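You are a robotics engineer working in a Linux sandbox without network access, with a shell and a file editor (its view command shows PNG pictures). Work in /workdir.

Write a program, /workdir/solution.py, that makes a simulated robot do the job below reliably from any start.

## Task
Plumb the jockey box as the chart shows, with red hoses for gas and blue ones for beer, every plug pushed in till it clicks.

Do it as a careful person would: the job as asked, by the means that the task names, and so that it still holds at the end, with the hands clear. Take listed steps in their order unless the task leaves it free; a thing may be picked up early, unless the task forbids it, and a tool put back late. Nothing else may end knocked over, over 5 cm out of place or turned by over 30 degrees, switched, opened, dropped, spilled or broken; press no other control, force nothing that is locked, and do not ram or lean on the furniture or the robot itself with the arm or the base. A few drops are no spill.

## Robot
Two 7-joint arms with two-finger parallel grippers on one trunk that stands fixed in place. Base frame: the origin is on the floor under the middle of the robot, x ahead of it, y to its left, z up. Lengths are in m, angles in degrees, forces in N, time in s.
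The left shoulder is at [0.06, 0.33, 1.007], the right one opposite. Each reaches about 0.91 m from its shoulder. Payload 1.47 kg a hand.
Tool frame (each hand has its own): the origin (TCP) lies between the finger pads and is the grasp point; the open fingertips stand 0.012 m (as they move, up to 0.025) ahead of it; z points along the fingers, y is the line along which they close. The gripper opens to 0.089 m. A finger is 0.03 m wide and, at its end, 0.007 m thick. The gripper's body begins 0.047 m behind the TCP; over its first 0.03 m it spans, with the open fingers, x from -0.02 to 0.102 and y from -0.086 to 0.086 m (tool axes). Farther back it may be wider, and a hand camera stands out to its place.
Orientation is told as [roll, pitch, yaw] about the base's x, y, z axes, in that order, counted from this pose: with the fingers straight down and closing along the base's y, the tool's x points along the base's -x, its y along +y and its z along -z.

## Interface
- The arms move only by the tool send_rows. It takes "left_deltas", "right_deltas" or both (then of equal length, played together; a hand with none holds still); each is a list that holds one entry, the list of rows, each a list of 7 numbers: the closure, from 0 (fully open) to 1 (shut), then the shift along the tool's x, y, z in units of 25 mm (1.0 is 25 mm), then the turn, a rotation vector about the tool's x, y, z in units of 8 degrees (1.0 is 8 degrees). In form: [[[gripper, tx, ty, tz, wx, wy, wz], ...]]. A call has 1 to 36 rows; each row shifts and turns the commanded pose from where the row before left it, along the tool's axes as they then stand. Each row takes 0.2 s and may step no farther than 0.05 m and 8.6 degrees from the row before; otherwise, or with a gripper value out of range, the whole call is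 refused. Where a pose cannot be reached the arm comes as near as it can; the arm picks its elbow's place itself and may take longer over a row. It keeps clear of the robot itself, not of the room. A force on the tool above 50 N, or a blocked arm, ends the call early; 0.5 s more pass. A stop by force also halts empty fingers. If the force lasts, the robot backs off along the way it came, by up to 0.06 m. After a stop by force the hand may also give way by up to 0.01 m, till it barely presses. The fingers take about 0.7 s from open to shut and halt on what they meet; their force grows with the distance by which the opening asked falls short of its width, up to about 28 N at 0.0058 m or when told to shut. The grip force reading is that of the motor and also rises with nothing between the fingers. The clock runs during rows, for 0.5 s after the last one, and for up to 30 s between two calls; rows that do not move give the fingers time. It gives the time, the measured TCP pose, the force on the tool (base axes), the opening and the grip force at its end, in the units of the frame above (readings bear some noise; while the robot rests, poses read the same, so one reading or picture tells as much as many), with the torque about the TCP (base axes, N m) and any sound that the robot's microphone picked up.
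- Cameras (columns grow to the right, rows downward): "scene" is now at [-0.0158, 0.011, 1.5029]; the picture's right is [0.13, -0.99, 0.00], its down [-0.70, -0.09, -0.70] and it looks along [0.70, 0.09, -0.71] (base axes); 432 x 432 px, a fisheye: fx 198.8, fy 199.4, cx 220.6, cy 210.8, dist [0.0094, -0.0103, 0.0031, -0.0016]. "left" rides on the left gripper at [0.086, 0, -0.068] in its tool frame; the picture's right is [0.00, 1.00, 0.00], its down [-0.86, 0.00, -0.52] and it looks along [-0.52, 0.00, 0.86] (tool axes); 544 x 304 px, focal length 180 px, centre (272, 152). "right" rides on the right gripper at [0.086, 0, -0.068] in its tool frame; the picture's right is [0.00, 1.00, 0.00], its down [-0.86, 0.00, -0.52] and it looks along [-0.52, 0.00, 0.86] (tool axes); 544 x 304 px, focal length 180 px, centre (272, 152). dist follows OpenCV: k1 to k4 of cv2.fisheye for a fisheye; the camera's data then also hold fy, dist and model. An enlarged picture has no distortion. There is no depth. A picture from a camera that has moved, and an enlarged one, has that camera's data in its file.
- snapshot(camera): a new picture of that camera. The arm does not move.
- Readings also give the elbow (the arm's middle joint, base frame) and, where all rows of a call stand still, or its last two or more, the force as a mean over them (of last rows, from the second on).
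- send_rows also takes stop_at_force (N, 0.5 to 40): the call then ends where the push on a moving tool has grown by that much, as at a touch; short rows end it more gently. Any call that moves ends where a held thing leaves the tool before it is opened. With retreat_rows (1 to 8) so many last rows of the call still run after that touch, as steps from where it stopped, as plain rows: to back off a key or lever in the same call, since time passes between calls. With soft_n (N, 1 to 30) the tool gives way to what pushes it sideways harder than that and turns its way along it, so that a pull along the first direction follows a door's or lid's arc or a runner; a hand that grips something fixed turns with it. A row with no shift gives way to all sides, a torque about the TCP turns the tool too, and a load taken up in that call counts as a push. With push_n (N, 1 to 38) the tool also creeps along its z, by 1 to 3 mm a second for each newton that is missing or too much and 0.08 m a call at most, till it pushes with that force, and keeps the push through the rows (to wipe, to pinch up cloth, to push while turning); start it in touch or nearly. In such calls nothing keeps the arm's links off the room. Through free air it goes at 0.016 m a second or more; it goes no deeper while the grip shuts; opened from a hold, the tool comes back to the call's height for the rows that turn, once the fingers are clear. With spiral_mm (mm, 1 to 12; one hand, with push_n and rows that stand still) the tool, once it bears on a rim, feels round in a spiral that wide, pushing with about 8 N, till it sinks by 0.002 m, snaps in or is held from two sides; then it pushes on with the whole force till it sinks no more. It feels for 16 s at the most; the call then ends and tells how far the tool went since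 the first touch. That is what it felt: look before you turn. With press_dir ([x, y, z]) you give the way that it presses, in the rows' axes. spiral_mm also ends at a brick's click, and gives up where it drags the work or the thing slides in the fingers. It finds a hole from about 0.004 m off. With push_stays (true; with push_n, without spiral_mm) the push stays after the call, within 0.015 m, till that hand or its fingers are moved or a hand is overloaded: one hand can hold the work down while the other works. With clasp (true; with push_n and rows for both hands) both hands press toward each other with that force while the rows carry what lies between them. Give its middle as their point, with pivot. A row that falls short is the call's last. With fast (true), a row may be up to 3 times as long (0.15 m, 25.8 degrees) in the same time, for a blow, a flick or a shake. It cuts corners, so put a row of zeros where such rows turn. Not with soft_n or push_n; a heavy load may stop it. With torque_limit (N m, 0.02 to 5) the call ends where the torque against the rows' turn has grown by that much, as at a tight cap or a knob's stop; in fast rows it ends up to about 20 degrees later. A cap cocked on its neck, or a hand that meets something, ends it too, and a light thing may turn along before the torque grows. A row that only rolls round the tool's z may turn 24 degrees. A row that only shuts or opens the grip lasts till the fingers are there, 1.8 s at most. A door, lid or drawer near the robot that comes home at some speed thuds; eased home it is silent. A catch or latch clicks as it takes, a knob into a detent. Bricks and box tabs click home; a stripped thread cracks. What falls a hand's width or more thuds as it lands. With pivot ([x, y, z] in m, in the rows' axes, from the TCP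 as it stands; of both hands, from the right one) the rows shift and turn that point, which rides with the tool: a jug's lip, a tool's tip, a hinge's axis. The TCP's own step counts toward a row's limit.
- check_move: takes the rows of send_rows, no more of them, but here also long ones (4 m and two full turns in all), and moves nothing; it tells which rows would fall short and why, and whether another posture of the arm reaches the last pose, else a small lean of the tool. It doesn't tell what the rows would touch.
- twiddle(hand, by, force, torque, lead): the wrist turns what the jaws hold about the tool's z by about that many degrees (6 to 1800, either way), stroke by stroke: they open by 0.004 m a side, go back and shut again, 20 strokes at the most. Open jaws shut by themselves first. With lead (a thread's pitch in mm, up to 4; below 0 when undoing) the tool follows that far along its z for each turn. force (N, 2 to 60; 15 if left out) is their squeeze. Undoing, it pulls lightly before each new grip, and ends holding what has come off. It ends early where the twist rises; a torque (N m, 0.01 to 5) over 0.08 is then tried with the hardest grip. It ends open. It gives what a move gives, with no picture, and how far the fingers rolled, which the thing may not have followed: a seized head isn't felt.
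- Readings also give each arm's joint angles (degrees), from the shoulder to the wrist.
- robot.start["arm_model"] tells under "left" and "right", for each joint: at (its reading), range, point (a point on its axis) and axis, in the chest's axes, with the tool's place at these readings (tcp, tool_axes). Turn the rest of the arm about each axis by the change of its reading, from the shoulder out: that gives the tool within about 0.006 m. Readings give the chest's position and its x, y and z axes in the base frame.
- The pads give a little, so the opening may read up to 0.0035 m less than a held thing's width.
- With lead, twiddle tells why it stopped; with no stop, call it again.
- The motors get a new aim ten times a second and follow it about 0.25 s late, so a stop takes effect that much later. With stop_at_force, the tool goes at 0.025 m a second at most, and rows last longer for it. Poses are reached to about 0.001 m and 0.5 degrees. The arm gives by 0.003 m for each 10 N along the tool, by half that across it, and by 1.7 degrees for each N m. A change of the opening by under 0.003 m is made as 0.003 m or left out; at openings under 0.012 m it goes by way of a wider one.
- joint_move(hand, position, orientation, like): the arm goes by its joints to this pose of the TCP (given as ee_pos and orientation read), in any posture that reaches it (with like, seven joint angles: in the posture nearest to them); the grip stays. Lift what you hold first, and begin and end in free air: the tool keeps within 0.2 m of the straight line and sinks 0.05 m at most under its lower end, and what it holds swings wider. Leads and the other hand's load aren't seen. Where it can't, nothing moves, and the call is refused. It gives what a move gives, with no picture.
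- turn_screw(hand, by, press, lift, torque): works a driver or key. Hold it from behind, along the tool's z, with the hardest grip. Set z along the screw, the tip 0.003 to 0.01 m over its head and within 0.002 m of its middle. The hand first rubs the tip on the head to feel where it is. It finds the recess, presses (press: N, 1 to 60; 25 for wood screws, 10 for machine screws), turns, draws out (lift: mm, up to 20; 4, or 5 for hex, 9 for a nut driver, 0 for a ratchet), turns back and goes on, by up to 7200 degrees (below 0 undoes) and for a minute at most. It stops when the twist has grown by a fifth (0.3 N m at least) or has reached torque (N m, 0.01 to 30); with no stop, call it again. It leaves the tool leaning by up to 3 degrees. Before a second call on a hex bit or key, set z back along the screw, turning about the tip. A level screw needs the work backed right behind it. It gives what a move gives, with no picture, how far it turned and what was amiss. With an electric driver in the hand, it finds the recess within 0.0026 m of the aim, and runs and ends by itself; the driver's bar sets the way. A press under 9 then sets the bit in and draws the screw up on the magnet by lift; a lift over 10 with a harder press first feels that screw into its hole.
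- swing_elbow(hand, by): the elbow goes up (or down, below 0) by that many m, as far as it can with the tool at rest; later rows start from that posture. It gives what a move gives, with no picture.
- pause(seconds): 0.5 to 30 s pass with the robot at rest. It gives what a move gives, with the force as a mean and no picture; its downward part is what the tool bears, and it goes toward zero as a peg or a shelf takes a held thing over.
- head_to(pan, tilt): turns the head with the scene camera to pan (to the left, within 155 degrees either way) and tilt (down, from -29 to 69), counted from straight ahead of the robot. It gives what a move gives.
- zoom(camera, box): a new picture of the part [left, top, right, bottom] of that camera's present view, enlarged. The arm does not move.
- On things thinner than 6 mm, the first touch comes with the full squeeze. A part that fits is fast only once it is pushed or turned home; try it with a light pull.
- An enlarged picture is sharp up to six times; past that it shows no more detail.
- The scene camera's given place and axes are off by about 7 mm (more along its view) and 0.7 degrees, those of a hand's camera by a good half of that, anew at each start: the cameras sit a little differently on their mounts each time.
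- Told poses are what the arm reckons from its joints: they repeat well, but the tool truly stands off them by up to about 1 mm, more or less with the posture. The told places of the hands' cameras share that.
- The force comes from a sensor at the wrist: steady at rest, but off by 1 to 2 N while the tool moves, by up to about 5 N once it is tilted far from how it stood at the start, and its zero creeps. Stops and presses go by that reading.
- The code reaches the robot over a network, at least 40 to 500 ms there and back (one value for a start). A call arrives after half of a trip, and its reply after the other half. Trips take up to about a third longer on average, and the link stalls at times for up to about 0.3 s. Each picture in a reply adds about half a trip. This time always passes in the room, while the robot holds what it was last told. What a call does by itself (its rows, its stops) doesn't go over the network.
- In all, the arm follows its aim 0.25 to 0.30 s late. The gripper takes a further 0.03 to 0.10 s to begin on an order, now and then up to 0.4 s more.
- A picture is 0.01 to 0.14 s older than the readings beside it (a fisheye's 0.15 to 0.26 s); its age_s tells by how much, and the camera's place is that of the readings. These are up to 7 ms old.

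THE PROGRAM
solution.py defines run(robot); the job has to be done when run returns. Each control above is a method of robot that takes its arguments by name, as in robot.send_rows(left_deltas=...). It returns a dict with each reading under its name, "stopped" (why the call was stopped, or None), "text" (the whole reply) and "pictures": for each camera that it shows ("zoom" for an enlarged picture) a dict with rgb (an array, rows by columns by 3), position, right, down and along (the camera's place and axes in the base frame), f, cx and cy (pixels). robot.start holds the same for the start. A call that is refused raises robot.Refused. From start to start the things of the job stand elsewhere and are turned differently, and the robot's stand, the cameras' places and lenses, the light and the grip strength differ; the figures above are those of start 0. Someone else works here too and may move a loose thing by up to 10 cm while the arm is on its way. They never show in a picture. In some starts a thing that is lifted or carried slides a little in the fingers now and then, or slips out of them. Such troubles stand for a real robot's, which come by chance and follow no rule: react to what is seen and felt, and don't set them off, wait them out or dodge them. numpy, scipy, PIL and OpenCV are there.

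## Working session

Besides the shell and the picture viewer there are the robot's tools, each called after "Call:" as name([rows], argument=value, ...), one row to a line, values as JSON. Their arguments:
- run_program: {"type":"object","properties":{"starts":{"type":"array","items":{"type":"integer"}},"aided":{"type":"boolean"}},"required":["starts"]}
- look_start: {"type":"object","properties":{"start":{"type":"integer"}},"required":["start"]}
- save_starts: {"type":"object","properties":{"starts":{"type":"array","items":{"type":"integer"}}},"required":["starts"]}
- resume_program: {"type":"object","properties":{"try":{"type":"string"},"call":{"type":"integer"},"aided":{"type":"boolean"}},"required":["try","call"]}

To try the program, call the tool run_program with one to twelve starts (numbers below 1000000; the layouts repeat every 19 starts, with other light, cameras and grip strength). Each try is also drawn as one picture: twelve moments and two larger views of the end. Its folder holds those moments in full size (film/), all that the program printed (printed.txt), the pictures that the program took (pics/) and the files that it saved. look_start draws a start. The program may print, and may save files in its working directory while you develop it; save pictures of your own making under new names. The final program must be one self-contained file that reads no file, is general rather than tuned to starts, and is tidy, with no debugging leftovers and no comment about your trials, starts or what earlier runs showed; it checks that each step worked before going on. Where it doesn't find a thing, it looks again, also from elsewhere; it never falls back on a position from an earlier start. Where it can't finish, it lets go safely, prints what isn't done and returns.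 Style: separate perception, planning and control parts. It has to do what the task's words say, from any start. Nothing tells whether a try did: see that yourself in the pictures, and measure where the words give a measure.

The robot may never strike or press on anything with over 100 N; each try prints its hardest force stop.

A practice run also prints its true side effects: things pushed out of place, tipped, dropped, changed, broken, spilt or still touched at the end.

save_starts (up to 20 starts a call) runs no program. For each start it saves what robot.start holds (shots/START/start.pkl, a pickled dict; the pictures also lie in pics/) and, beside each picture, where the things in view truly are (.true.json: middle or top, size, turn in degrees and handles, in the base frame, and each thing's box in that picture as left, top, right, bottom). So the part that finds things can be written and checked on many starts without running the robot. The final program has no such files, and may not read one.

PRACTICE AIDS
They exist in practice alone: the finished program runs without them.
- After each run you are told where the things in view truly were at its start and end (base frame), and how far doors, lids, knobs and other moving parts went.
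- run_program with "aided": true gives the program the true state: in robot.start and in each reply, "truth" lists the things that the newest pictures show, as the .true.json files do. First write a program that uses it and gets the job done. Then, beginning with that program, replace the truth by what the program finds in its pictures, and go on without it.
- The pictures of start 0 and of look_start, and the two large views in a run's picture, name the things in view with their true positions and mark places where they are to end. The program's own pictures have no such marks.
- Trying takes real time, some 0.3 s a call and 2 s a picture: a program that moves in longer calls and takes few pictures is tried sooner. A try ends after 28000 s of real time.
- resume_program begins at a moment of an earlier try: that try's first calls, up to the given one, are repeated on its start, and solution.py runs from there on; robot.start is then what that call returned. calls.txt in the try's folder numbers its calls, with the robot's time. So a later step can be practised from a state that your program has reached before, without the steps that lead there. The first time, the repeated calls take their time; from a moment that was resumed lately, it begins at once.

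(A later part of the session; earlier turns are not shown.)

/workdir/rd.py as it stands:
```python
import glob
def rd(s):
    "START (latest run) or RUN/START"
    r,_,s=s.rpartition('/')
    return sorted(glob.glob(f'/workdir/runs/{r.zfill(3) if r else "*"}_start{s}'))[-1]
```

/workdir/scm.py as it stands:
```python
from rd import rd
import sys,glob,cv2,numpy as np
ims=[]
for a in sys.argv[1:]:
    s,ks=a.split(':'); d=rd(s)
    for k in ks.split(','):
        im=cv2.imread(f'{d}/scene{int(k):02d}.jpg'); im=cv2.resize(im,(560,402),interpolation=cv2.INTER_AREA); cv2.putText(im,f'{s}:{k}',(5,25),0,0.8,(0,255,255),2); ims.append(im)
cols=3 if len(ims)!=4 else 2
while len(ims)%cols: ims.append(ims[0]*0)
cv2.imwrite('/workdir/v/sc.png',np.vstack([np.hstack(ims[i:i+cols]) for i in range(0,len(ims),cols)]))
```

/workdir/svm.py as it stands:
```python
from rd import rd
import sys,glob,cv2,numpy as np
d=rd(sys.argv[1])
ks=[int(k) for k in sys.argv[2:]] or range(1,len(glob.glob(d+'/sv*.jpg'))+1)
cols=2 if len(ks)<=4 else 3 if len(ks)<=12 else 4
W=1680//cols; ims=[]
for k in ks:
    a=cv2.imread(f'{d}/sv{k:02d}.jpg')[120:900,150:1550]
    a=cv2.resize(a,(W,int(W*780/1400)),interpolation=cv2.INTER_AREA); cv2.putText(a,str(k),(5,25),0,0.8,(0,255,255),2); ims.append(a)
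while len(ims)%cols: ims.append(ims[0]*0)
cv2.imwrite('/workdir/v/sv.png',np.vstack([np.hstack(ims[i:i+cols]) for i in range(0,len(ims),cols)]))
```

Call:
run_program(starts=[211,212,214,215,220,223,210,209,217,218,219,221])

```text
start 211: the program ran to its end; ended at 1317 s after 562 calls; force stops 0; side effects: none; picture: runs/038_start211/film.png
truly, at the start (base frame, m): blue hose middle [0.357, -0.087, 0.744]; blue hose plug middle [0.347, 0.259, 0.748], turned 180.0 degrees; blue hose plug middle [0.365, -0.432, 0.748], turned 177.0 degrees; red hose middle [0.396, 0.034, 0.744]; red hose plug middle [0.369, 0.379, 0.748], turned -178.0 degrees; red hose plug middle [0.424, -0.31, 0.748], turned -178.0 degrees; blue hose middle [0.496, -0.144, 0.746]; blue hose plug middle [0.518, 0.194, 0.748], turned -91.0 degrees; blue hose plug middle [0.497, -0.482, 0.748], turned -155.0 degrees; red hose middle [0.478, 0.038, 0.746]; red hose plug middle [0.475, 0.383, 0.748], turned -166.0 degrees; red hose plug middle [0.491, -0.307, 0.748], turned -154.0 degrees
truly, at the end (base frame, m): blue hose middle [0.478, -0.291, 0.86]; blue hose plug middle [0.555, -0.162, 0.8], turned -67.0 degrees; blue hose plug middle [0.627, -0.389, 0.917], turned -120.0 degrees; red hose middle [0.463, 0.227, 0.875]; red hose plug middle [0.615, 0.305, 0.917], turned -59.0 degrees; red hose plug middle [0.582, 0.121, 0.792], turned -117.0 degrees; blue hose middle [0.491, 0.104, 0.841]; blue hose plug middle [0.615, 0.254, 0.917], turned -60.0 degrees; blue hose plug middle [0.559, -0.092, 0.8], turned -155.0 degrees; red hose middle [0.54, -0.151, 0.85]; red hose plug middle [0.591, 0.058, 0.792], turned -81.0 degrees; red hose plug middle [0.623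, -0.337, 0.917], turned -135.0 degrees
the plug has slipped out of the fingers; trying again
the fingers did not close on the plug or hose alone; trying again
All four hoses are plugged in, each plug with a click.

start 212: the program ran to its end; ended at 1645 s after 622 calls; force stops 0; side effects: none; picture: runs/038_start212/film.png
truly, at the start (base frame, m): blue hose middle [0.45, -0.151, 0.746]; blue hose plug middle [0.383, 0.187, 0.748], turned -166.0 degrees; blue hose plug middle [0.518, -0.488, 0.748], turned 10.0 degrees; red hose middle [0.48, -0.036, 0.749]; red hose plug middle [0.523, 0.29, 0.749], turned -113.0 degrees; red hose plug middle [0.54, -0.37, 0.748], turned -149.0 degrees; blue hose middle [0.466, 0.008, 0.744]; blue hose plug middle [0.463, 0.354, 0.748], turned -173.0 degrees; blue hose plug middle [0.467, -0.337, 0.748], turned -172.0 degrees; red hose middle [0.505, 0.041, 0.744]; red hose plug middle [0.508, 0.381, 0.748], turned 167.0 degrees; red hose plug middle [0.516, -0.301, 0.749], turned 6.0 degrees
truly, at the end (base frame, m): blue hose middle [0.489, -0.23, 0.861]; blue hose plug middle [0.596, -0.111, 0.8], turned -22.0 degrees; blue hose plug middle [0.615, -0.351, 0.917], turned -121.0 degrees; red hose middle [0.506, 0.307, 0.853]; red hose plug middle [0.664, 0.349, 0.917], turned -60.0 degrees; red hose plug middle [0.591, 0.181, 0.792], turned -146.0 degrees; blue hose middle [0.542, 0.152, 0.838]; blue hose plug middle [0.656, 0.297, 0.917], turned -60.0 degrees; blue hose plug middle [0.602, -0.041, 0.8], turned -156.0 degrees; red hose middle [0.554, -0.093, 0.84]; red hose plug middle [0.592, 0.117, 0.792], turned -65.0 degrees; red hose plug middle [0.615, -0.299, 0.917], turned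 -120.0 degrees
All four hoses are plugged in, each plug with a click.

start 214: the program ran to its end; ended at 1311 s after 491 calls; force stops 0; side effects: jockey red hose a on the floor; jockey red hose b on the floor; picture: runs/038_start214/film.png
truly, at the start (base frame, m): blue hose middle [0.424, -0.164, 0.744]; blue hose plug middle [0.359, 0.172, 0.748], turned -158.0 degrees; blue hose plug middle [0.492, -0.5, 0.748], turned -162.0 degrees; red hose middle [0.441, 0.119, 0.747]; red hose plug middle [0.496, 0.457, 0.748], turned 166.0 degrees; red hose plug middle [0.353, -0.204, 0.749], turned -124.0 degrees; blue hose middle [0.504, -0.123, 0.744]; blue hose plug middle [0.459, 0.216, 0.748], turned 132.0 degrees; blue hose plug middle [0.579, -0.459, 0.748], turned 25.0 degrees; red hose middle [0.45, -0.032, 0.748]; red hose plug middle [0.483, 0.291, 0.748], turned -180.0 degrees; red hose plug middle [0.259, -0.249, 0.707], turned -140.0 degrees; twin gas regulator middle [0.685, 0.161, 0.873], turned -87.0 degrees; small stout keg middle [0.606, 0.34, 0.823], turned -90.0 degrees
truly, at the end (base frame, m): blue hose middle [0.498, -0.253, 0.86]; blue hose plug middle [0.561, -0.116, 0.8], turned -49.0 degrees; blue hose plug middle [0.655, -0.344, 0.917], turned -120.0 degrees; red hose middle [0.542, -0.086, 0.862]; red hose plug middle [0.596, 0.124, 0.792], turned -3.0 degrees; red hose plug middle [0.648, -0.292, 0.917], turned -120.0 degrees; blue hose middle [0.478, 0.147, 0.854]; blue hose plug middle [0.606, 0.314, 0.917], turned -60.0 degrees; blue hose plug middle [0.559, -0.046, 0.8], turned -168.0 degrees; red hose middle [0.388, 0.503, 0.007]; red hose plug middle [0.204, 0.465, 0.008], turned 75.0 degrees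; red hose plug middle [0.321, 0.393, 0.01], turned 175.0 degrees
The jockey box is not fully plumbed: no plug is in the red stout socket of the regulator, the red stout socket of the keg.

start 215: the program ran to its end; ended at 1559 s after 636 calls; force stops 0; side effects: none; picture: runs/038_start215/film.png
truly, at the start (base frame, m): blue hose middle [0.57, -0.147, 0.744]; blue hose plug middle [0.561, 0.199, 0.748], turned -171.0 degrees; blue hose plug middle [0.582, -0.493, 0.748], turned 8.0 degrees; red hose middle [0.434, 0.03, 0.744]; red hose plug middle [0.397, 0.373, 0.748], turned 166.0 degrees; red hose plug middle [0.449, -0.313, 0.748], turned 137.0 degrees; blue hose middle [0.488, -0.118, 0.746]; blue hose plug middle [0.509, 0.227, 0.749], turned -95.0 degrees; blue hose plug middle [0.468, -0.463, 0.748], turned 44.0 degrees; red hose middle [0.517, 0.05, 0.744]; red hose plug middle [0.47, 0.392, 0.748], turned -160.0 degrees; red hose plug middle [0.562, -0.293, 0.748], turned -164.0 degrees
truly, at the end (base frame, m): blue hose middle [0.558, 0.147, 0.838]; blue hose plug middle [0.66, 0.302, 0.917], turned -60.0 degrees; blue hose plug middle [0.614, -0.058, 0.8], turned -162.0 degrees; red hose middle [0.505, 0.312, 0.851]; red hose plug middle [0.661, 0.354, 0.917], turned -60.0 degrees; red hose plug middle [0.591, 0.188, 0.792], turned -108.0 degrees; blue hose middle [0.524, -0.253, 0.862]; blue hose plug middle [0.615, -0.128, 0.8], turned -62.0 degrees; blue hose plug middle [0.665, -0.35, 0.917], turned -120.0 degrees; red hose middle [0.574, -0.096, 0.834]; red hose plug middle [0.593, 0.124, 0.792], turned -23.0 degrees; red hose plug middle [0.665, -0.298, 0.917], turned -120.0 degrees
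All four hoses are plugged in, each plug with a click.

start 220: the program ran to its end; ended at 1746 s after 762 calls; force stops 0; side effects: none; picture: runs/038_start220/film.png
truly, at the start (base frame, m): blue hose middle [0.295, -0.036, 0.744]; blue hose plug middle [0.287, 0.31, 0.748], turned 165.0 degrees; blue hose plug middle [0.309, -0.382, 0.748], turned 154.0 degrees; red hose middle [0.353, 0.048, 0.746]; red hose plug middle [0.339, 0.385, 0.748], turned 160.0 degrees; red hose plug middle [0.317, -0.282, 0.748], turned 48.0 degrees; blue hose middle [0.333, -0.136, 0.748]; blue hose plug middle [0.358, 0.198, 0.748], turned 145.0 degrees; blue hose plug middle [0.353, -0.475, 0.748], turned 2.0 degrees; red hose middle [0.404, 0.047, 0.744]; red hose plug middle [0.419, 0.392, 0.748], turned 175.0 degrees; red hose plug middle [0.389, -0.299, 0.748], turned 173.0 degrees; small cider keg middle [0.53, -0.325, 0.823], turned -83.0 degrees
truly, at the end (base frame, m): blue hose middle [0.438, 0.158, 0.839]; blue hose plug middle [0.541, 0.316, 0.917], turned -60.0 degrees; blue hose plug middle [0.493, -0.04, 0.8], turned 102.0 degrees; red hose middle [0.381, 0.309, 0.854]; red hose plug middle [0.527, 0.366, 0.917], turned -60.0 degrees; red hose plug middle [0.488, 0.184, 0.792], turned -131.0 degrees; blue hose middle [0.396, -0.237, 0.861]; blue hose plug middle [0.489, -0.11, 0.8], turned -19.0 degrees; blue hose plug middle [0.533, -0.35, 0.917], turned -120.0 degrees; red hose middle [0.451, -0.092, 0.84]; red hose plug middle [0.488, 0.12, 0.792], turned -65.0 degrees; red hose plug middle [0.526, -0.299, 0.917], turned -120.0 degrees
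All four hoses are plugged in, each plug with a click.

start 223: the program ran to its end; ended at 1512 s after 641 calls; force stops 0; side effects: none; picture: runs/038_start223/film.png
truly, at the start (base frame, m): blue hose middle [0.334, -0.092, 0.744]; blue hose plug middle [0.314, 0.254, 0.748], turned -179.0 degrees; blue hose plug middle [0.35, -0.437, 0.748], turned 179.0 degrees; red hose middle [0.371, 0.06, 0.744]; red hose plug middle [0.369, 0.405, 0.748], turned 178.0 degrees; red hose plug middle [0.373, -0.286, 0.748], turned 178.0 degrees; blue hose middle [0.531, -0.109, 0.744]; blue hose plug middle [0.494, 0.235, 0.748], turned 177.0 degrees; blue hose plug middle [0.565, -0.452, 0.748], turned 9.0 degrees; red hose middle [0.469, 0.061, 0.744]; red hose plug middle [0.485, 0.406, 0.748], turned 175.0 degrees; red hose plug middle [0.454, -0.284, 0.748], turned 175.0 degrees; small cider keg middle [0.577, -0.266, 0.829], turned -92.0 degrees; twin gas regulator middle [0.614, 0.211, 0.873], turned -89.0 degrees; jockey box middle [0.711, -0.03, 0.874], turned -87.0 degrees
truly, at the end (base frame, m): blue hose middle [0.469, 0.184, 0.847]; blue hose plug middle [0.593, 0.355, 0.917], turned -20.0 degrees; blue hose plug middle [0.527, -0.005, 0.8], turned -163.0 degrees; red hose middle [0.441, 0.379, 0.817]; red hose plug middle [0.589, 0.407, 0.917], turned -60.0 degrees; red hose plug middle [0.523, 0.242, 0.792], turned -135.0 degrees; blue hose middle [0.433, -0.2, 0.863]; blue hose plug middle [0.531, -0.075, 0.8], turned -96.0 degrees; blue hose plug middle [0.571, -0.292, 0.917], turned -120.0 degrees; red hose middle [0.502, -0.042, 0.834]; red hose plug middle [0.524, 0.177, 0.792], turned -19.0 degrees; red hose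 plug middle [0.572, -0.24, 0.917], turned -121.0 degrees
the hose could not be lifted; trying again
All four hoses are plugged in, each plug with a click.

start 210: the program ran to its end; ended at 1550 s after 562 calls; force stops 0; side effects: none; picture: runs/038_start210/film.png
truly, at the start (base frame, m): blue hose middle [0.447, -0.043, 0.744]; blue hose plug middle [0.499, 0.298, 0.748], turned -174.0 degrees; blue hose plug middle [0.393, -0.384, 0.748], turned -172.0 degrees; red hose middle [0.457, 0.243, 0.744]; red hose plug middle [0.532, 0.582, 0.748], turned 152.0 degrees; red hose plug middle [0.392, -0.098, 0.748], turned 167.0 degrees; blue hose middle [0.364, 0.047, 0.744]; blue hose plug middle [0.419, 0.388, 0.748], turned 169.0 degrees; blue hose plug middle [0.308, -0.294, 0.748], turned 167.0 degrees; red hose middle [0.473, 0.157, 0.746]; red hose plug middle [0.446, 0.497, 0.748], turned -35.0 degrees; red hose plug middle [0.471, -0.182, 0.748], turned 174.0 degrees; small stout keg middle [0.555, 0.425, 0.826], turned -84.0 degrees; twin gas regulator middle [0.63, 0.25, 0.873], turned -94.0 degrees; small cider keg middle [0.576, -0.23, 0.823], turned -88.0 degrees
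truly, at the end (base frame, m): blue hose middle [0.445, -0.151, 0.862]; blue hose plug middle [0.549, -0.028, 0.8], turned -20.0 degrees; blue hose plug middle [0.577, -0.255, 0.917], turned -120.0 degrees; red hose middle [0.511, 0.006, 0.832]; red hose plug middle [0.538, 0.224, 0.792], turned -42.0 degrees; red hose plug middle [0.575, -0.203, 0.917], turned -120.0 degrees; blue hose middle [0.485, 0.24, 0.834]; blue hose plug middle [0.554, 0.401, 0.917], turned -60.0 degrees; blue hose plug middle [0.547, 0.042, 0.8], turned -122.0 degrees; red hose middle [0.414, 0.403, 0.858]; red hose plug middle [0.549, 0.453, 0.917], turned -60.0 degrees; red hose plug middle [0.542, 0.288, 0.792], turned -94.0 degrees
All four hoses are plugged in, each plug with a click.

start 209: the program ran to its end; ended at 1593 s after 590 calls; force stops 0; side effects: none; picture: runs/038_start209/film.png
truly, at the start (base frame, m): blue hose middle [0.47, 0.097, 0.744]; blue hose plug middle [0.468, 0.443, 0.748], turned 178.0 degrees; blue hose plug middle [0.469, -0.248, 0.748], turned 176.0 degrees; red hose middle [0.511, 0.103, 0.744]; red hose plug middle [0.518, 0.448, 0.748], turned 176.0 degrees; red hose plug middle [0.505, -0.243, 0.748], turned 177.0 degrees; blue hose middle [0.579, 0.021, 0.744]; blue hose plug middle [0.562, 0.367, 0.748], turned 176.0 degrees; blue hose plug middle [0.595, -0.324, 0.748], turned 127.0 degrees; red hose middle [0.6, 0.141, 0.744]; red hose plug middle [0.581, 0.486, 0.748], turned 166.0 degrees; red hose plug middle [0.617, -0.204, 0.748], turned 129.0 degrees
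truly, at the end (base frame, m): blue hose middle [0.586, -0.151, 0.862]; blue hose plug middle [0.679, -0.02, 0.8], turned -34.0 degrees; blue hose plug middle [0.722, -0.26, 0.917], turned -120.0 degrees; red hose middle [0.566, 0.376, 0.88]; red hose plug middle [0.695, 0.277, 0.792], turned -18.0 degrees; red hose plug middle [0.718, 0.443, 0.917], turned 121.0 degrees; blue hose middle [0.592, 0.241, 0.83]; blue hose plug middle [0.714, 0.391, 0.917], turned -60.0 degrees; blue hose plug middle [0.679, 0.05, 0.8], turned -142.0 degrees; red hose middle [0.631, 0.009, 0.856]; red hose plug middle [0.692, 0.213, 0.792], turned -40.0 degrees; red hose plug middle [0.72, -0.208, 0.917], turned -120.0 degrees
All four hoses are plugged in, each plug with a click.

start 217: the program ran to its end; ended at 1428 s after 597 calls; force stops 0; side effects: none; picture: runs/038_start217/film.png
truly, at the start (base frame, m): blue hose middle [0.269, -0.063, 0.744]; blue hose plug middle [0.249, 0.283, 0.748], turned -179.0 degrees; blue hose plug middle [0.287, -0.407, 0.748], turned 179.0 degrees; red hose middle [0.343, 0.139, 0.748]; red hose plug middle [0.355, 0.476, 0.748], turned 167.0 degrees; red hose plug middle [0.363, -0.201, 0.749], turned -92.0 degrees; blue hose middle [0.367, -0.083, 0.744]; blue hose plug middle [0.372, 0.261, 0.748], turned -178.0 degrees; blue hose plug middle [0.359, -0.426, 0.748], turned -159.0 degrees; red hose middle [0.395, -0.01, 0.744]; red hose plug middle [0.39, 0.335, 0.748], turned 178.0 degrees; red hose plug middle [0.399, -0.356, 0.748], turned 179.0 degrees; twin gas regulator middle [0.551, 0.149, 0.873], turned -90.0 degrees; small stout keg middle [0.521, 0.338, 0.823], turned -72.0 degrees
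truly, at the end (base frame, m): blue hose middle [0.4, -0.237, 0.863]; blue hose plug middle [0.504, -0.115, 0.8], turned -67.0 degrees; blue hose plug middle [0.533, -0.343, 0.917], turned -120.0 degrees; red hose middle [0.362, 0.307, 0.854]; red hose plug middle [0.514, 0.362, 0.917], turned -60.0 degrees; red hose plug middle [0.46, 0.181, 0.792], turned -117.0 degrees; blue hose middle [0.427, 0.149, 0.836]; blue hose plug middle [0.529, 0.313, 0.917], turned -60.0 degrees; blue hose plug middle [0.505, -0.045, 0.8], turned 161.0 degrees; red hose middle [0.461, -0.095, 0.839]; red hose plug middle [0.46, 0.117, 0.792], turned -12.0 degrees; red hose plug middle [0.537, -0.291, 0.917], turned -120.0 degrees
All four hoses are plugged in, each plug with a click.

start 218: the program ran to its end; ended at 1461 s after 565 calls; force stops 0; side effects: none; picture: runs/038_start218/film.png
truly, at the start (base frame, m): blue hose middle [0.262, -0.126, 0.744]; blue hose plug middle [0.283, 0.219, 0.748], turned 175.0 degrees; blue hose plug middle [0.24, -0.47, 0.748], turned 173.0 degrees; red hose middle [0.325, 0.025, 0.744]; red hose plug middle [0.318, 0.371, 0.748], turned 179.0 degrees; red hose plug middle [0.332, -0.32, 0.748], turned 179.0 degrees; blue hose middle [0.379, -0.092, 0.744]; blue hose plug middle [0.358, 0.253, 0.748], turned -166.0 degrees; blue hose plug middle [0.4, -0.436, 0.748], turned -155.0 degrees; red hose middle [0.431, 0.028, 0.744]; red hose plug middle [0.411, 0.368, 0.748], turned 179.0 degrees; red hose plug middle [0.46, -0.312, 0.748], turned 128.0 degrees; small cider keg middle [0.528, -0.375, 0.823], turned -93.0 degrees; twin gas regulator middle [0.604, 0.111, 0.873], turned -88.0 degrees
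truly, at the end (base frame, m): blue hose middle [0.385, -0.288, 0.861]; blue hose plug middle [0.471, -0.161, 0.8], turned -55.0 degrees; blue hose plug middle [0.526, -0.4, 0.917], turned -120.0 degrees; red hose middle [0.393, 0.251, 0.864]; red hose plug middle [0.541, 0.314, 0.917], turned -60.0 degrees; red hose plug middle [0.512, 0.14, 0.792], turned 168.0 degrees; blue hose middle [0.432, 0.11, 0.837]; blue hose plug middle [0.545, 0.263, 0.917], turned -60.0 degrees; blue hose plug middle [0.476, -0.091, 0.8], turned 161.0 degrees; red hose middle [0.447, -0.133, 0.859]; red hose plug middle [0.515, 0.076, 0.792], turned -24.0 degrees; red hose plug middle [0.529, -0.349, 0.917], turned -120.0 degrees
All four hoses are plugged in, each plug with a click.

start 219: the program ran to its end; ended at 2134 s after 888 calls; force stops 0; side effects: none; picture: runs/038_start219/film.png
truly, at the start (base frame, m): blue hose middle [0.28, -0.073, 0.744]; blue hose plug middle [0.272, 0.273, 0.748], turned 173.0 degrees; blue hose plug middle [0.286, -0.418, 0.748], turned 150.0 degrees; red hose middle [0.359, 0.052, 0.744]; red hose plug middle [0.388, 0.396, 0.748], turned 159.0 degrees; red hose plug middle [0.321, -0.291, 0.748], turned 60.0 degrees; blue hose middle [0.36, -0.239, 0.748]; blue hose plug middle [0.397, 0.071, 0.749], turned -120.0 degrees; blue hose plug middle [0.402, -0.566, 0.748], turned -14.0 degrees; red hose middle [0.399, 0.004, 0.748]; red hose plug middle [0.437, 0.345, 0.748], turned 159.0 degrees; red hose plug middle [0.301, -0.322, 0.75], turned -106.0 degrees; twin gas regulator middle [0.578, 0.046, 0.873], turned -93.0 degrees; small stout keg middle [0.512, 0.222, 0.823], turned -92.0 degrees; jockey box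 middle [0.669, -0.201, 0.874], turned -92.0 degrees
truly, at the end (base frame, m): blue hose middle [0.376, -0.346, 0.862]; blue hose plug middle [0.485, -0.23, 0.8], turned -33.0 degrees; blue hose plug middle [0.507, -0.452, 0.917], turned -120.0 degrees; red hose middle [0.371, 0.198, 0.857]; red hose plug middle [0.513, 0.248, 0.917], turned -60.0 degrees; red hose plug middle [0.489, 0.082, 0.792], turned -144.0 degrees; blue hose middle [0.426, 0.049, 0.837]; blue hose plug middle [0.511, 0.196, 0.917], turned -60.0 degrees; blue hose plug middle [0.488, -0.16, 0.8], turned -160.0 degrees; red hose middle [0.447, -0.194, 0.833]; red hose plug middle [0.486, 0.018, 0.792], turned -44.0 degrees; red hose plug middle [0.507, -0.4, 0.917], turned -120.0 degrees
the hose could not be lifted; trying again
All four hoses are plugged in, each plug with a click.

start 221: the program ran to its end; ended at 1550 s after 592 calls; force stops 0; side effects: none; picture: runs/038_start221/film.png
truly, at the start (base frame, m): blue hose middle [0.417, 0.048, 0.746]; blue hose plug middle [0.437, 0.394, 0.748], turned -124.0 degrees; blue hose plug middle [0.392, -0.298, 0.748], turned -172.0 degrees; red hose middle [0.423, 0.016, 0.744]; red hose plug middle [0.38, 0.357, 0.748], turned -163.0 degrees; red hose plug middle [0.464, -0.325, 0.748], turned -167.0 degrees; blue hose middle [0.502, 0.105, 0.744]; blue hose plug middle [0.503, 0.451, 0.748], turned 178.0 degrees; blue hose plug middle [0.5, -0.24, 0.748], turned 175.0 degrees; red hose middle [0.617, 0.197, 0.744]; red hose plug middle [0.658, 0.534, 0.748], turned 93.0 degrees; red hose plug middle [0.589, -0.144, 0.748], turned 173.0 degrees
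truly, at the end (base frame, m): blue hose middle [0.537, -0.184, 0.862]; blue hose plug middle [0.651, -0.069, 0.8], turned -36.0 degrees; blue hose plug middle [0.662, -0.299, 0.917], turned -120.0 degrees; red hose middle [0.513, 0.351, 0.86]; red hose plug middle [0.654, 0.41, 0.917], turned -59.0 degrees; red hose plug middle [0.637, 0.232, 0.792], turned -94.0 degrees; blue hose middle [0.58, 0.196, 0.837]; blue hose plug middle [0.658, 0.358, 0.917], turned -59.0 degrees; blue hose plug middle [0.654, 0.001, 0.8], turned 173.0 degrees; red hose middle [0.601, -0.042, 0.835]; red hose plug middle [0.634, 0.168, 0.792], turned -50.0 degrees; red hose plug middle [0.663, -0.247, 0.917], turned -120.0 degrees
the right hand was stopped on its way; trying again
All four hoses are plugged in, each plug with a click.
```

```bash
cd /workdir; python sm.py 214 | cut -c1-200; python svm.py 214 1 2 3 4 5 6
```

```text
== 038_start214
 S1@64 L r(.48,.28,98) o27>(.33,.57,89)
 S2@96 L b(.46,.21,93,r17) o27>(.47,.19,96) & R b(.58,-.45,-79)>(.53,-.49,-84)
 S3@153 L r(.49,.45,80)>reg-cider & R r(.36,-.20,-118)>keg-cider@-120 P6+ P6+
 S4@229 L b(.36,.16,96)>(.37,.40,90) & R b(.49,-.49,-78)>(.37,-.28,-90)
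 S5@283 R b(.53,-.49,-84)>box-stout & L b(.47,.18,99)>keg-stout@120 P6+ P5+
 S6@356 L b(.37,.39,94)>box-cider & R b(.37,-.28,-90)>keg-cider@-120 P7+ P5+
 S7@432 !NOPLAN!
 S8@444 !NOPLAN!
 S9@456 !NOPLAN!
 S10@468 !NOPLAN!
 S11@480 !NOPLAN!
 S12@492
```

View /workdir/v/sv.png

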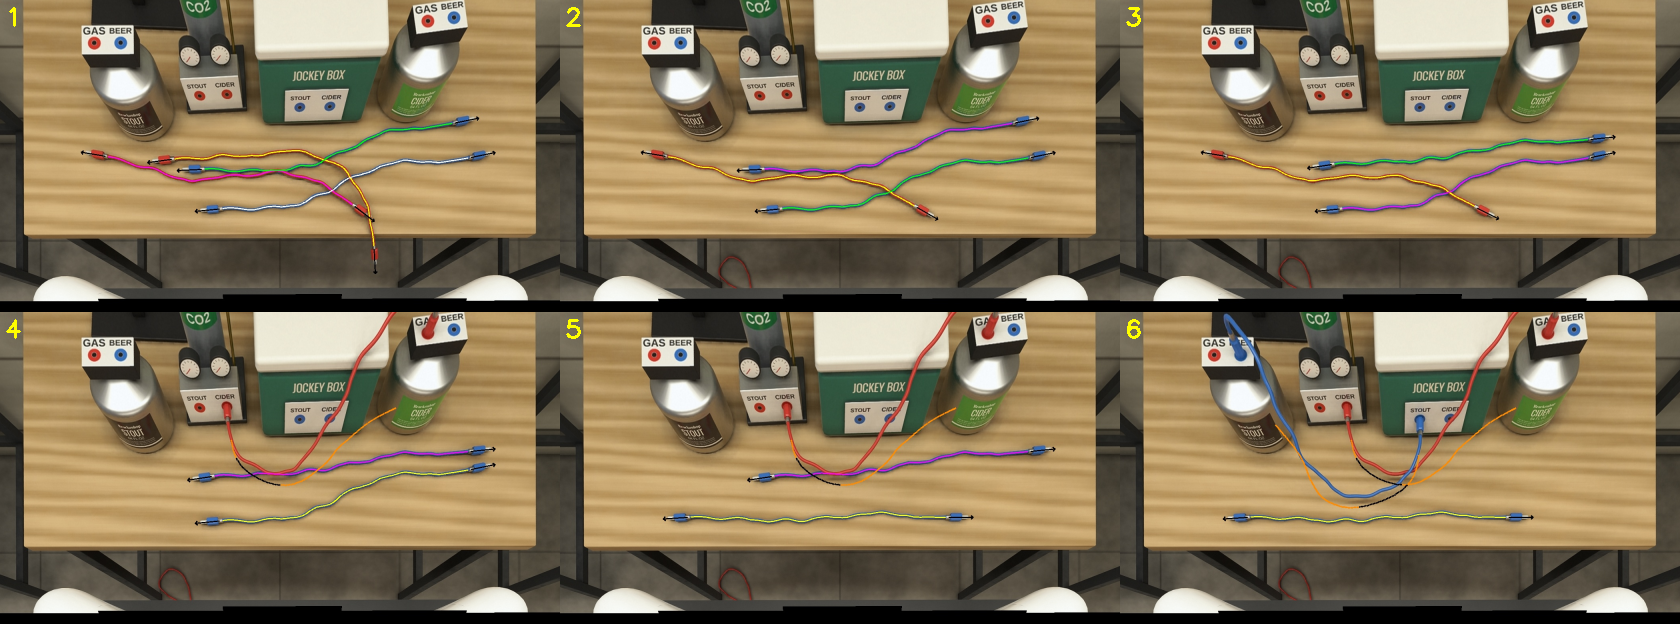

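```bash
cd /workdir; python scm.py 214:1,2; python sm.py 211 212 215 220 223 210 209 217 218 219 221 | cut -c1-170; grep -c follow runs/038*/log.txt; grep follow runs/038*/log.txt
```

```text
== 038_start211
 S1@64 L b(.52,.19,82)>(.42,.19,102)
 S2@97 L r(.48,.37,92)>reg-cider@-17 & R r(.49,-.30,-82)>keg-cider@-120 P8+ h0.15 [-0.1 1.3 -1.3] 0.9 m-0.6 m0.0 m1.0 P6-8.0 !plug has slipped out of fingers! s05
 S3@195 L b(.35,.25,92,r-17) o27>(.35,.07,93) & R b(.36,-.42,-88)>(.39,-.61,-87)
 S4@258 R b(.50,-.47,-93)>box-stout & L b(.42,.19,102)>keg-stout@120 P7+ h0.24 [ 0.2 -2.1 -1.8] -9.7 P7+
 S5@337 NONE R r hose.19(.52,-.26,-47,r11) o18>(.48,-.27,-89) !fingers did not close on plug or hose alone! s12
 S6@367 R r(.52,-.38,-42)>keg-cider@-90 P5+
 S7@411 R r(.42,-.30,-87)>reg-stout & L r(.37,.37,95)>keg-stout@120 P5+ P5+
 S8@487 L b(.35,.06,96)>box-cider & R b(.38,-.61,-86)>keg-cider@-120 h0.21 [ 0.3 -0.8 -0.4] 0.8 P7+ P5+
 S9@563
== 038_start212
 S1@67 L r(.51,.37,81)>(.37,.55,103)
 S2@100 L r(.53,.32,66)>(.50,.51,91)
 S3@133 L r(.50,.51,92)>(.35,.13,99) & R r(.52,-.17,-84) o27>(.46,-.55,-81)
 S4@187 R b(.47,-.33,-88)>(.39,-.33,-101)
 S5@220 L r(.37,.55,105)>reg-cider & R r(.50,-.12,-80)>keg-cider@-120 P5+ P6+
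 S6@295 L b(.38,.18,102)>(.37,.55,93) & R b(.51,-.48,-76)>(.41,-.13,-87)
 S7@351 R b(.39,-.33,-103)>box-stout & L b(.46,.34,90)>keg-stout@120 h0.23 [ 0.4 -0.1 0.7] -4.6 P5+ m-0.2 m-0.2 P8+
 S8@436 R r(.45,-.55,-81)>reg-stout & L r(.35,.12,103)>keg-stout@120 P5+ P8+
 S9@515 L b(.37,.55,97)>box-cider & R b(.41,-.13,-87)>keg-cider@-120 P15-15.0 P6+ P6+
 S10@623
== 038_start215
 S1@67 L b(.56,.19,92,r-24 TIP HI) o27>(.52,.57,93)
 S2@120 L b(.51,.22,90) o27>(.38,.13,90) & R b(.47,-.45,-93)>(.38,-.55,-90)
 S3@174 L r(.47,.38,98)>(.41,.46,99) & R r(.56,-.28,-86,r24) o27>(.52,-.22,-81)
 S4@234 L b(.51,.56,94)>(.51,.55,93) & R b(.58,-.11,-83,r17) o27>(.54,-.13,-87)
 S5@293 R b(.54,-.13,-87)>box-stout & L b(.51,.54,97)>keg-stout@120 P5+ P6+
 S6@369 R r(.45,-.30,-95 HI)>(.47,-.39,-85)
 S7@403 L r(.41,.45,103)>reg-cider & R r(.51,-.22,-81)>keg-cider@-120 P5+ P6+
 S8@480 R r(.47,-.39,-85)>reg-stout & L r(.40,.29,98)>keg-stout@120 P8+ P7+
 S9@560 L b(.38,.13,94)>box-cider & R b(.38,-.55,-89)>keg-cider@-120 h0.27 [ 3.2 1. -1. ] -1.8 P7+ P6+
 S10@637
== 038_start220
 S1@67 L r(.42,.38,88,r-17) o27>(.41,.47,90)
 S2@108 L r(.34,.38,86)>(.24,.16,93) & R r(.32,-.27,-107,r-17) o27>(.28,-.52,-87)
 S3@165 L b(.29,.30,92)>(.36,.33,82)
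 S4@197 L r(.41,.47,90)>reg-cider & R r(.40,-.21,-93)>keg-cider@-120 P5+ P5+
 S5@270 L b(.36,.33,81)>(.43,.57,81)
 S6@302 R b(.47,-.43,-66,r17) o27>(.39,-.55,-85)x
 S7@340 L r(.27,.25,122)>(.28,.22,90) & R r(.27,-.40,-96)>(.28,-.46,-90)
 S8@392 L b hose.04(.32,.03,45) o26>(.30,.02,96)
 S9@423 R b(.35,-.13,-92,r9) o27>box-stout & L b(.43,.54,81)>keg-stout@120 h0.19 [-0.2 0.2 -0.2] 2.7 P8+ P4+
 S10@497 L r(.28,.21,93)>(.39,.55,84)
 S11@529 L b(.31,.09,97)>(.26,.16,90) & R b(.36,-.58,-85)>(.26,-.52,-90)
 S12@583 R r(.30,-.12,-97)>reg-stout & L r(.39,.54,84)>keg-stout@120 P7+ P4+
 S13@657 L b(.26,.16,94)>box-cider & R b(.26,-.52,-89)>keg-cider@-120 P15-14.0 P7+ P5+
 S14@763
== 038_start223
 S1@67 L b(.49,.23,97,r-24 TIP HI) o27>(.30,.61,104)
 S2@120 R r(.45,-.27,-93,r24) o27>(.36,-.53,-98) !hose could not be lifted! s04
 S3@157 L r hose.08(.48,.33,75) o26>(.36,.53,98)
 S4@191 L b(.30,.61,102)>(.28,.52,90) & R b(.49,-.04,-68,r17) o27>(.28,-.16,-90)
 S5@254 L r(.35,.60,106)>reg-cider & R r(.45,-.06,-89)>keg-cider@-120 P5+ h0.3 [ 0.6 0.6 -3.3] 0.9 P5+
 S6@332 L b(.31,.25,94)>(.32,.22,90) & R b(.35,-.43,-87)>(.32,-.46,-90)
 S7@390 R r(.37,-.28,-91)>reg-stout & L r(.37,.40,91)>keg-stout@120 P7+ P5+
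 S8@470 R b(.32,-.46,-90)>box-stout & L b(.32,.21,95)>keg-stout@160 h0.23 [ 1.2 0.7 -2.3] -1.3 m1.4 P5+ P8+
 S9@554 L b(.28,.51,95)>box-cider & R b(.28,-.16,-87)>keg-cider@-120 h0.24 [ 4.4 0.2 -3.2] 0.2 P13+ P7+
 S10@642
== 038_start210
 S1@67 R r(.39,-.09,-92 TIP)>(.33,-.39,-102)
 S2@113 L r(.44,.49,92,r-9) o27>(.35,.58,87) & R r(.47,-.17,-98,r17) o27>(.31,-.10,-93)x
 S3@172 L r(.47,.27,82) o23>reg-cider & R r(.33,-.39,-102)>keg-cider@-120 P5+ P5+
 S4@246 L b(.50,.29,85,r-17) o27>(.30,.49,90) & R b(.39,-.38,-99)>(.30,-.19,-90)
 S5@305 R b(.31,-.29,-99)>box-stout & L b(.42,.38,81)>keg-stout@120 P5+ P4+
 S6@378 L b(.29,.48,95)>box-cider & R b(.30,-.19,-89)>keg-cider@-120 P7+ P5+
 S7@454 L r(.35,.57,92 HI)>(.33,.63,88)
 S8@486 R r(.31,-.05,-88)>reg-stout@17 & L r(.33,.62,89)>keg-stout@120 P8+ P5+
 S9@563
== 038_start209xxx
 S1@64 L b(.56,.36,94,r-17) o27>(.54,.25,93) & R b(.59,-.32,-87)>(.58,-.43,-87)
 S2@123 L r(.58,.48,93)>(.58,.31,93) & R r(.62,-.20,-92,r24) o27>(.61,-.37,-87)
 S3@183 L b(.47,.43,91 HI)>(.47,.57,90)
 S4@217 L r(.58,.30,97)>reg-cider & R r(.61,-.37,-86)>keg-cider@-120 P4+ P7+
 S5@295 R b(.58,-.43,-87)>box-stout & L b(.54,.24,96)>keg-stout@120 P5+ P7+
 S6@372 L r(.52,.44,89)>(.52,.49,90)
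 S7@405 L r(.51,.49,91)>reg-stout & R r(.51,-.19,-88)>(.45,-.19,-103) P5+
 S8@469 L r(.45,-.20,234)>keg-stout@120 P7+
 S9@514 L b(.47,.57,91)>box-cider & R b(.47,-.11,-86)>keg-cider@-120 h0.22 [ 0.3 1. -2. ] -0.0 P5+ P7+
 S10@591
== 038_start217
 S1@67 L r(.35,.46,80)>(.30,.22,93) & R r(.36,-.19,-95,r17) o27>(.34,-.46,-87)
 S2@130 L r(.39,.32,92,r-9) o27>(.39,.52,93) & R r(.40,-.35,-269 flip)>(.42,-.16,-267)
 S3@187 L b(.25,.27,94)>(.27,.13,93) & R b(.29,-.40,-87)>(.30,-.55,-87)
 S4@242 L r(.38,.51,97)>reg-cider & R r(.42,-.16,-87)>keg-cider@-120 P5+ P4+
 S5@315 L r(.30,.21,97)>(.29,.46,93) & R r(.33,-.46,-84)>(.33,-.22,-87)
 S6@369 R b(.36,-.42,-97)>box-stout & L b(.37,.25,86)>keg-stout@120 P5+ P4+
 S7@444 R r(.32,-.22,-87)>reg-stout & L r(.29,.45,97)>keg-stout@120 P8+ P4+
 S8@521 L b(.27,.12,97)>box-cider & R b(.30,-.55,-87)>keg-cider@-120 h0.28 [ 3.4 -0.4 -2.1] 0.1 P7+ P4+
 S9@598
== 038_start218
 S1@64 L b(.28,.21,87) o27>(.27,.16,93) & R b(.24,-.46,-93)>(.30,-.52,-87)
 S2@118 L b(.36,.24,94)>(.35,.16,96) & R b(.40,-.43,-264 flip)>(.41,-.52,-264)
 S3@174 L r(.41,.36,90 HI)>(.25,.53,103)
 S4@207 NONE L b(.27,.16,97)>(.27,.13,93) & R b(.30,-.52,-87)>(.30,-.55,-87)
 S5@262 NONE L r(.25,.53,104)>reg-cider & R r(.41,-.13,-73)>keg-cider@-120 P5+ P5+
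 S6@336 R b(.41,-.52,-83)>box-stout & L b(.34,.15,100)>keg-stout@120 P5+ P5+
 S7@412 R r(.33,-.31,-89)>reg-stout & L r(.32,.36,91)>keg-stout@120 P8+ P5+
 S8@490 L b(.27,.13,97)>box-cider & R b(.30,-.55,-86)>keg-cider@-120 P7+ P5+
 S9@566
== 038_start219
 S1@67 L r(.43,.34,268 flip HI)>(.23,.47,274)
 S2@102 R r(.33,-.28,-91)>(.32,-.49,-93)
 S3@135 L r(.38,.19,90)>(.31,.19,95) !hose could not be lifted! s05
 S4@166 R r(.38,.19,-270)>(.31,.19,-265)
 S5@199 R b(.40,-.56,-82)>(.36,-.55,-87)
 S6@232 R b(.36,-.55,-102)>(.28,-.55,-98)
 S7@265 L b(.27,.26,92)>(.33,.27,83)
 S8@298 L r(.23,.46,96 HI)>(.38,.45,85)
 S9@331 L r(.38,.45,76 HI)>(.29,.45,92)
 S10@365 L b(.37,.08,67)>(.42,.09,77)
 S11@398 R b(.28,-.55,-110)>box-stout & L b(.42,.09,68)>keg-stout@120 P5+ P6+
 S12@474 L r(.29,.45,81)>(.26,.16,90) & R r(.31,-.21,-85,r-17) o27>(.26,-.52,-90)
 S13@533 L r(.26,.15,95)>reg-cider & R r(.26,-.52,-89)>keg-cider@-120 P11+ m-1.7 m-1.9 P9+
 S14@626 L b(.33,.27,86)>(.26,.07,90) & R b(.28,-.40,-86)>(.26,-.61,-90)
 S15@681 L r(.31,.19,286 flip)>(.28,.22,273) & R r(.32,-.49,-91)>(.31,-.46,-87)
 S16@738 R r(.31,-.46,-87)>reg-stout & L r(.28,.21,97)>keg-stout@120 P7+ P4+
 S17@814 L b(.26,.06,92)>box-cider & R b(.26,-.61,-89)>keg-cider@-120 P6+ P4+
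 S18@889
== 038_start221
 S1@67 R r(.59,-.13,-97,r9 TIP HI) o27>(.48,-.53,-100) !right hand was stopped on its way! s03
 S2@116 R r(.58,-.14,-297 flip TIP HI)>(.48,-.53,-280)
 S3@164 L r(.59,.14,84,r-9) o27>(.55,.55,90) & R r(.47,-.52,-101)>(.55,-.13,-90)
 S4@224 R b(.50,-.23,-90)>box-stout & L b(.50,.44,90)>keg-stout@120 P5+ P6+
 S5@302 L r(.55,.54,94)>reg-cider & R r(.55,-.13,-90)>keg-cider@-120 h0.31 [ 3.6 -1.9 -2.9] 0.6 P5+ P7+
 S6@379 L b(.44,.39,95)>(.41,.58,96) & R b(.39,-.29,-84)>(.47,-.10,-84)
 S7@436 R r(.46,-.32,-84)>reg-stout@17 & L r(.38,.35,98)>keg-stout@120 P7+ P6+
 S8@514 L b(.41,.57,100)>box-cider & R b(.47,-.10,-84)>keg-cider@-120 P7+ P6+
 S9@593
runs/038_start209/log.txt:0
runs/038_start210/log.txt:7
runs/038_start211/log.txt:0
runs/038_start212/log.txt:0
runs/038_start214/log.txt:0
runs/038_start215/log.txt:8
runs/038_start217/log.txt:0
runs/038_start218/log.txt:0
runs/038_start219/log.txt:0
runs/038_start220/log.txt:0
runs/038_start221/log.txt:5
runs/038_start223/log.txt:1
runs/038_start210/log.txt:   follow keg [[-2.6, 2.6], [-2.8, 3.0]]
runs/038_start210/log.txt:   follow keg [[-2.6, 2.7], [-2.8, 3.1]]
runs/038_start210/log.txt:   follow keg [[-2.6, 2.6], [-2.8, 3.0]]
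runs/038_start210/log.txt:   follow keg [[-2.6, 2.6], [-2.8, 3.0]]
runs/038_start210/log.txt:   follow keg [[-2.6, 2.6]]
runs/038_start210/log.txt:   follow keg [[-2.6, 2.6]]
runs/038_start210/log.txt:   follow keg [[-2.6, 2.6]]
runs/038_start215/log.txt:   follow keg [[4.1, 0.2], [3.9, -0.0]]
runs/038_start215/log.txt:   follow keg [[4.1, 0.2], [3.9, -0.0]]
runs/038_start215/log.txt:   follow keg [[4.1, 0.2], [3.9, -0.0]]
runs/038_start215/log.txt:   follow keg [[4.1, 0.2], [3.9, -0.0]]
runs/038_start215/log.txt:   follow keg [[4.1, 0.2], [3.9, -0.1]]
runs/038_start215/log.txt:   follow keg [[4.2, 0.1], [4.0, -0.1]]
runs/038_start215/log.txt:   follow keg [[4.1, -0.0]]
runs/038_start215/log.txt:   follow keg [[4.0, -0.1]]
runs/038_start221/log.txt:   follow keg [[-0.4, 2.8], [-0.4, 2.9]]
runs/038_start221/log.txt:   follow keg [[-0.5, 2.8], [-0.4, 2.9]]
runs/038_start221/log.txt:   follow keg [[-0.5, 2.8]]
runs/038_start221/log.txt:   follow keg [[-0.4, 2.8]]
runs/038_start221/log.txt:   follow keg [[-0.5, 2.8]]
runs/038_start223/log.txt:   follow keg [[-5.4, -0.7], [-5.0, -0.9]]
```

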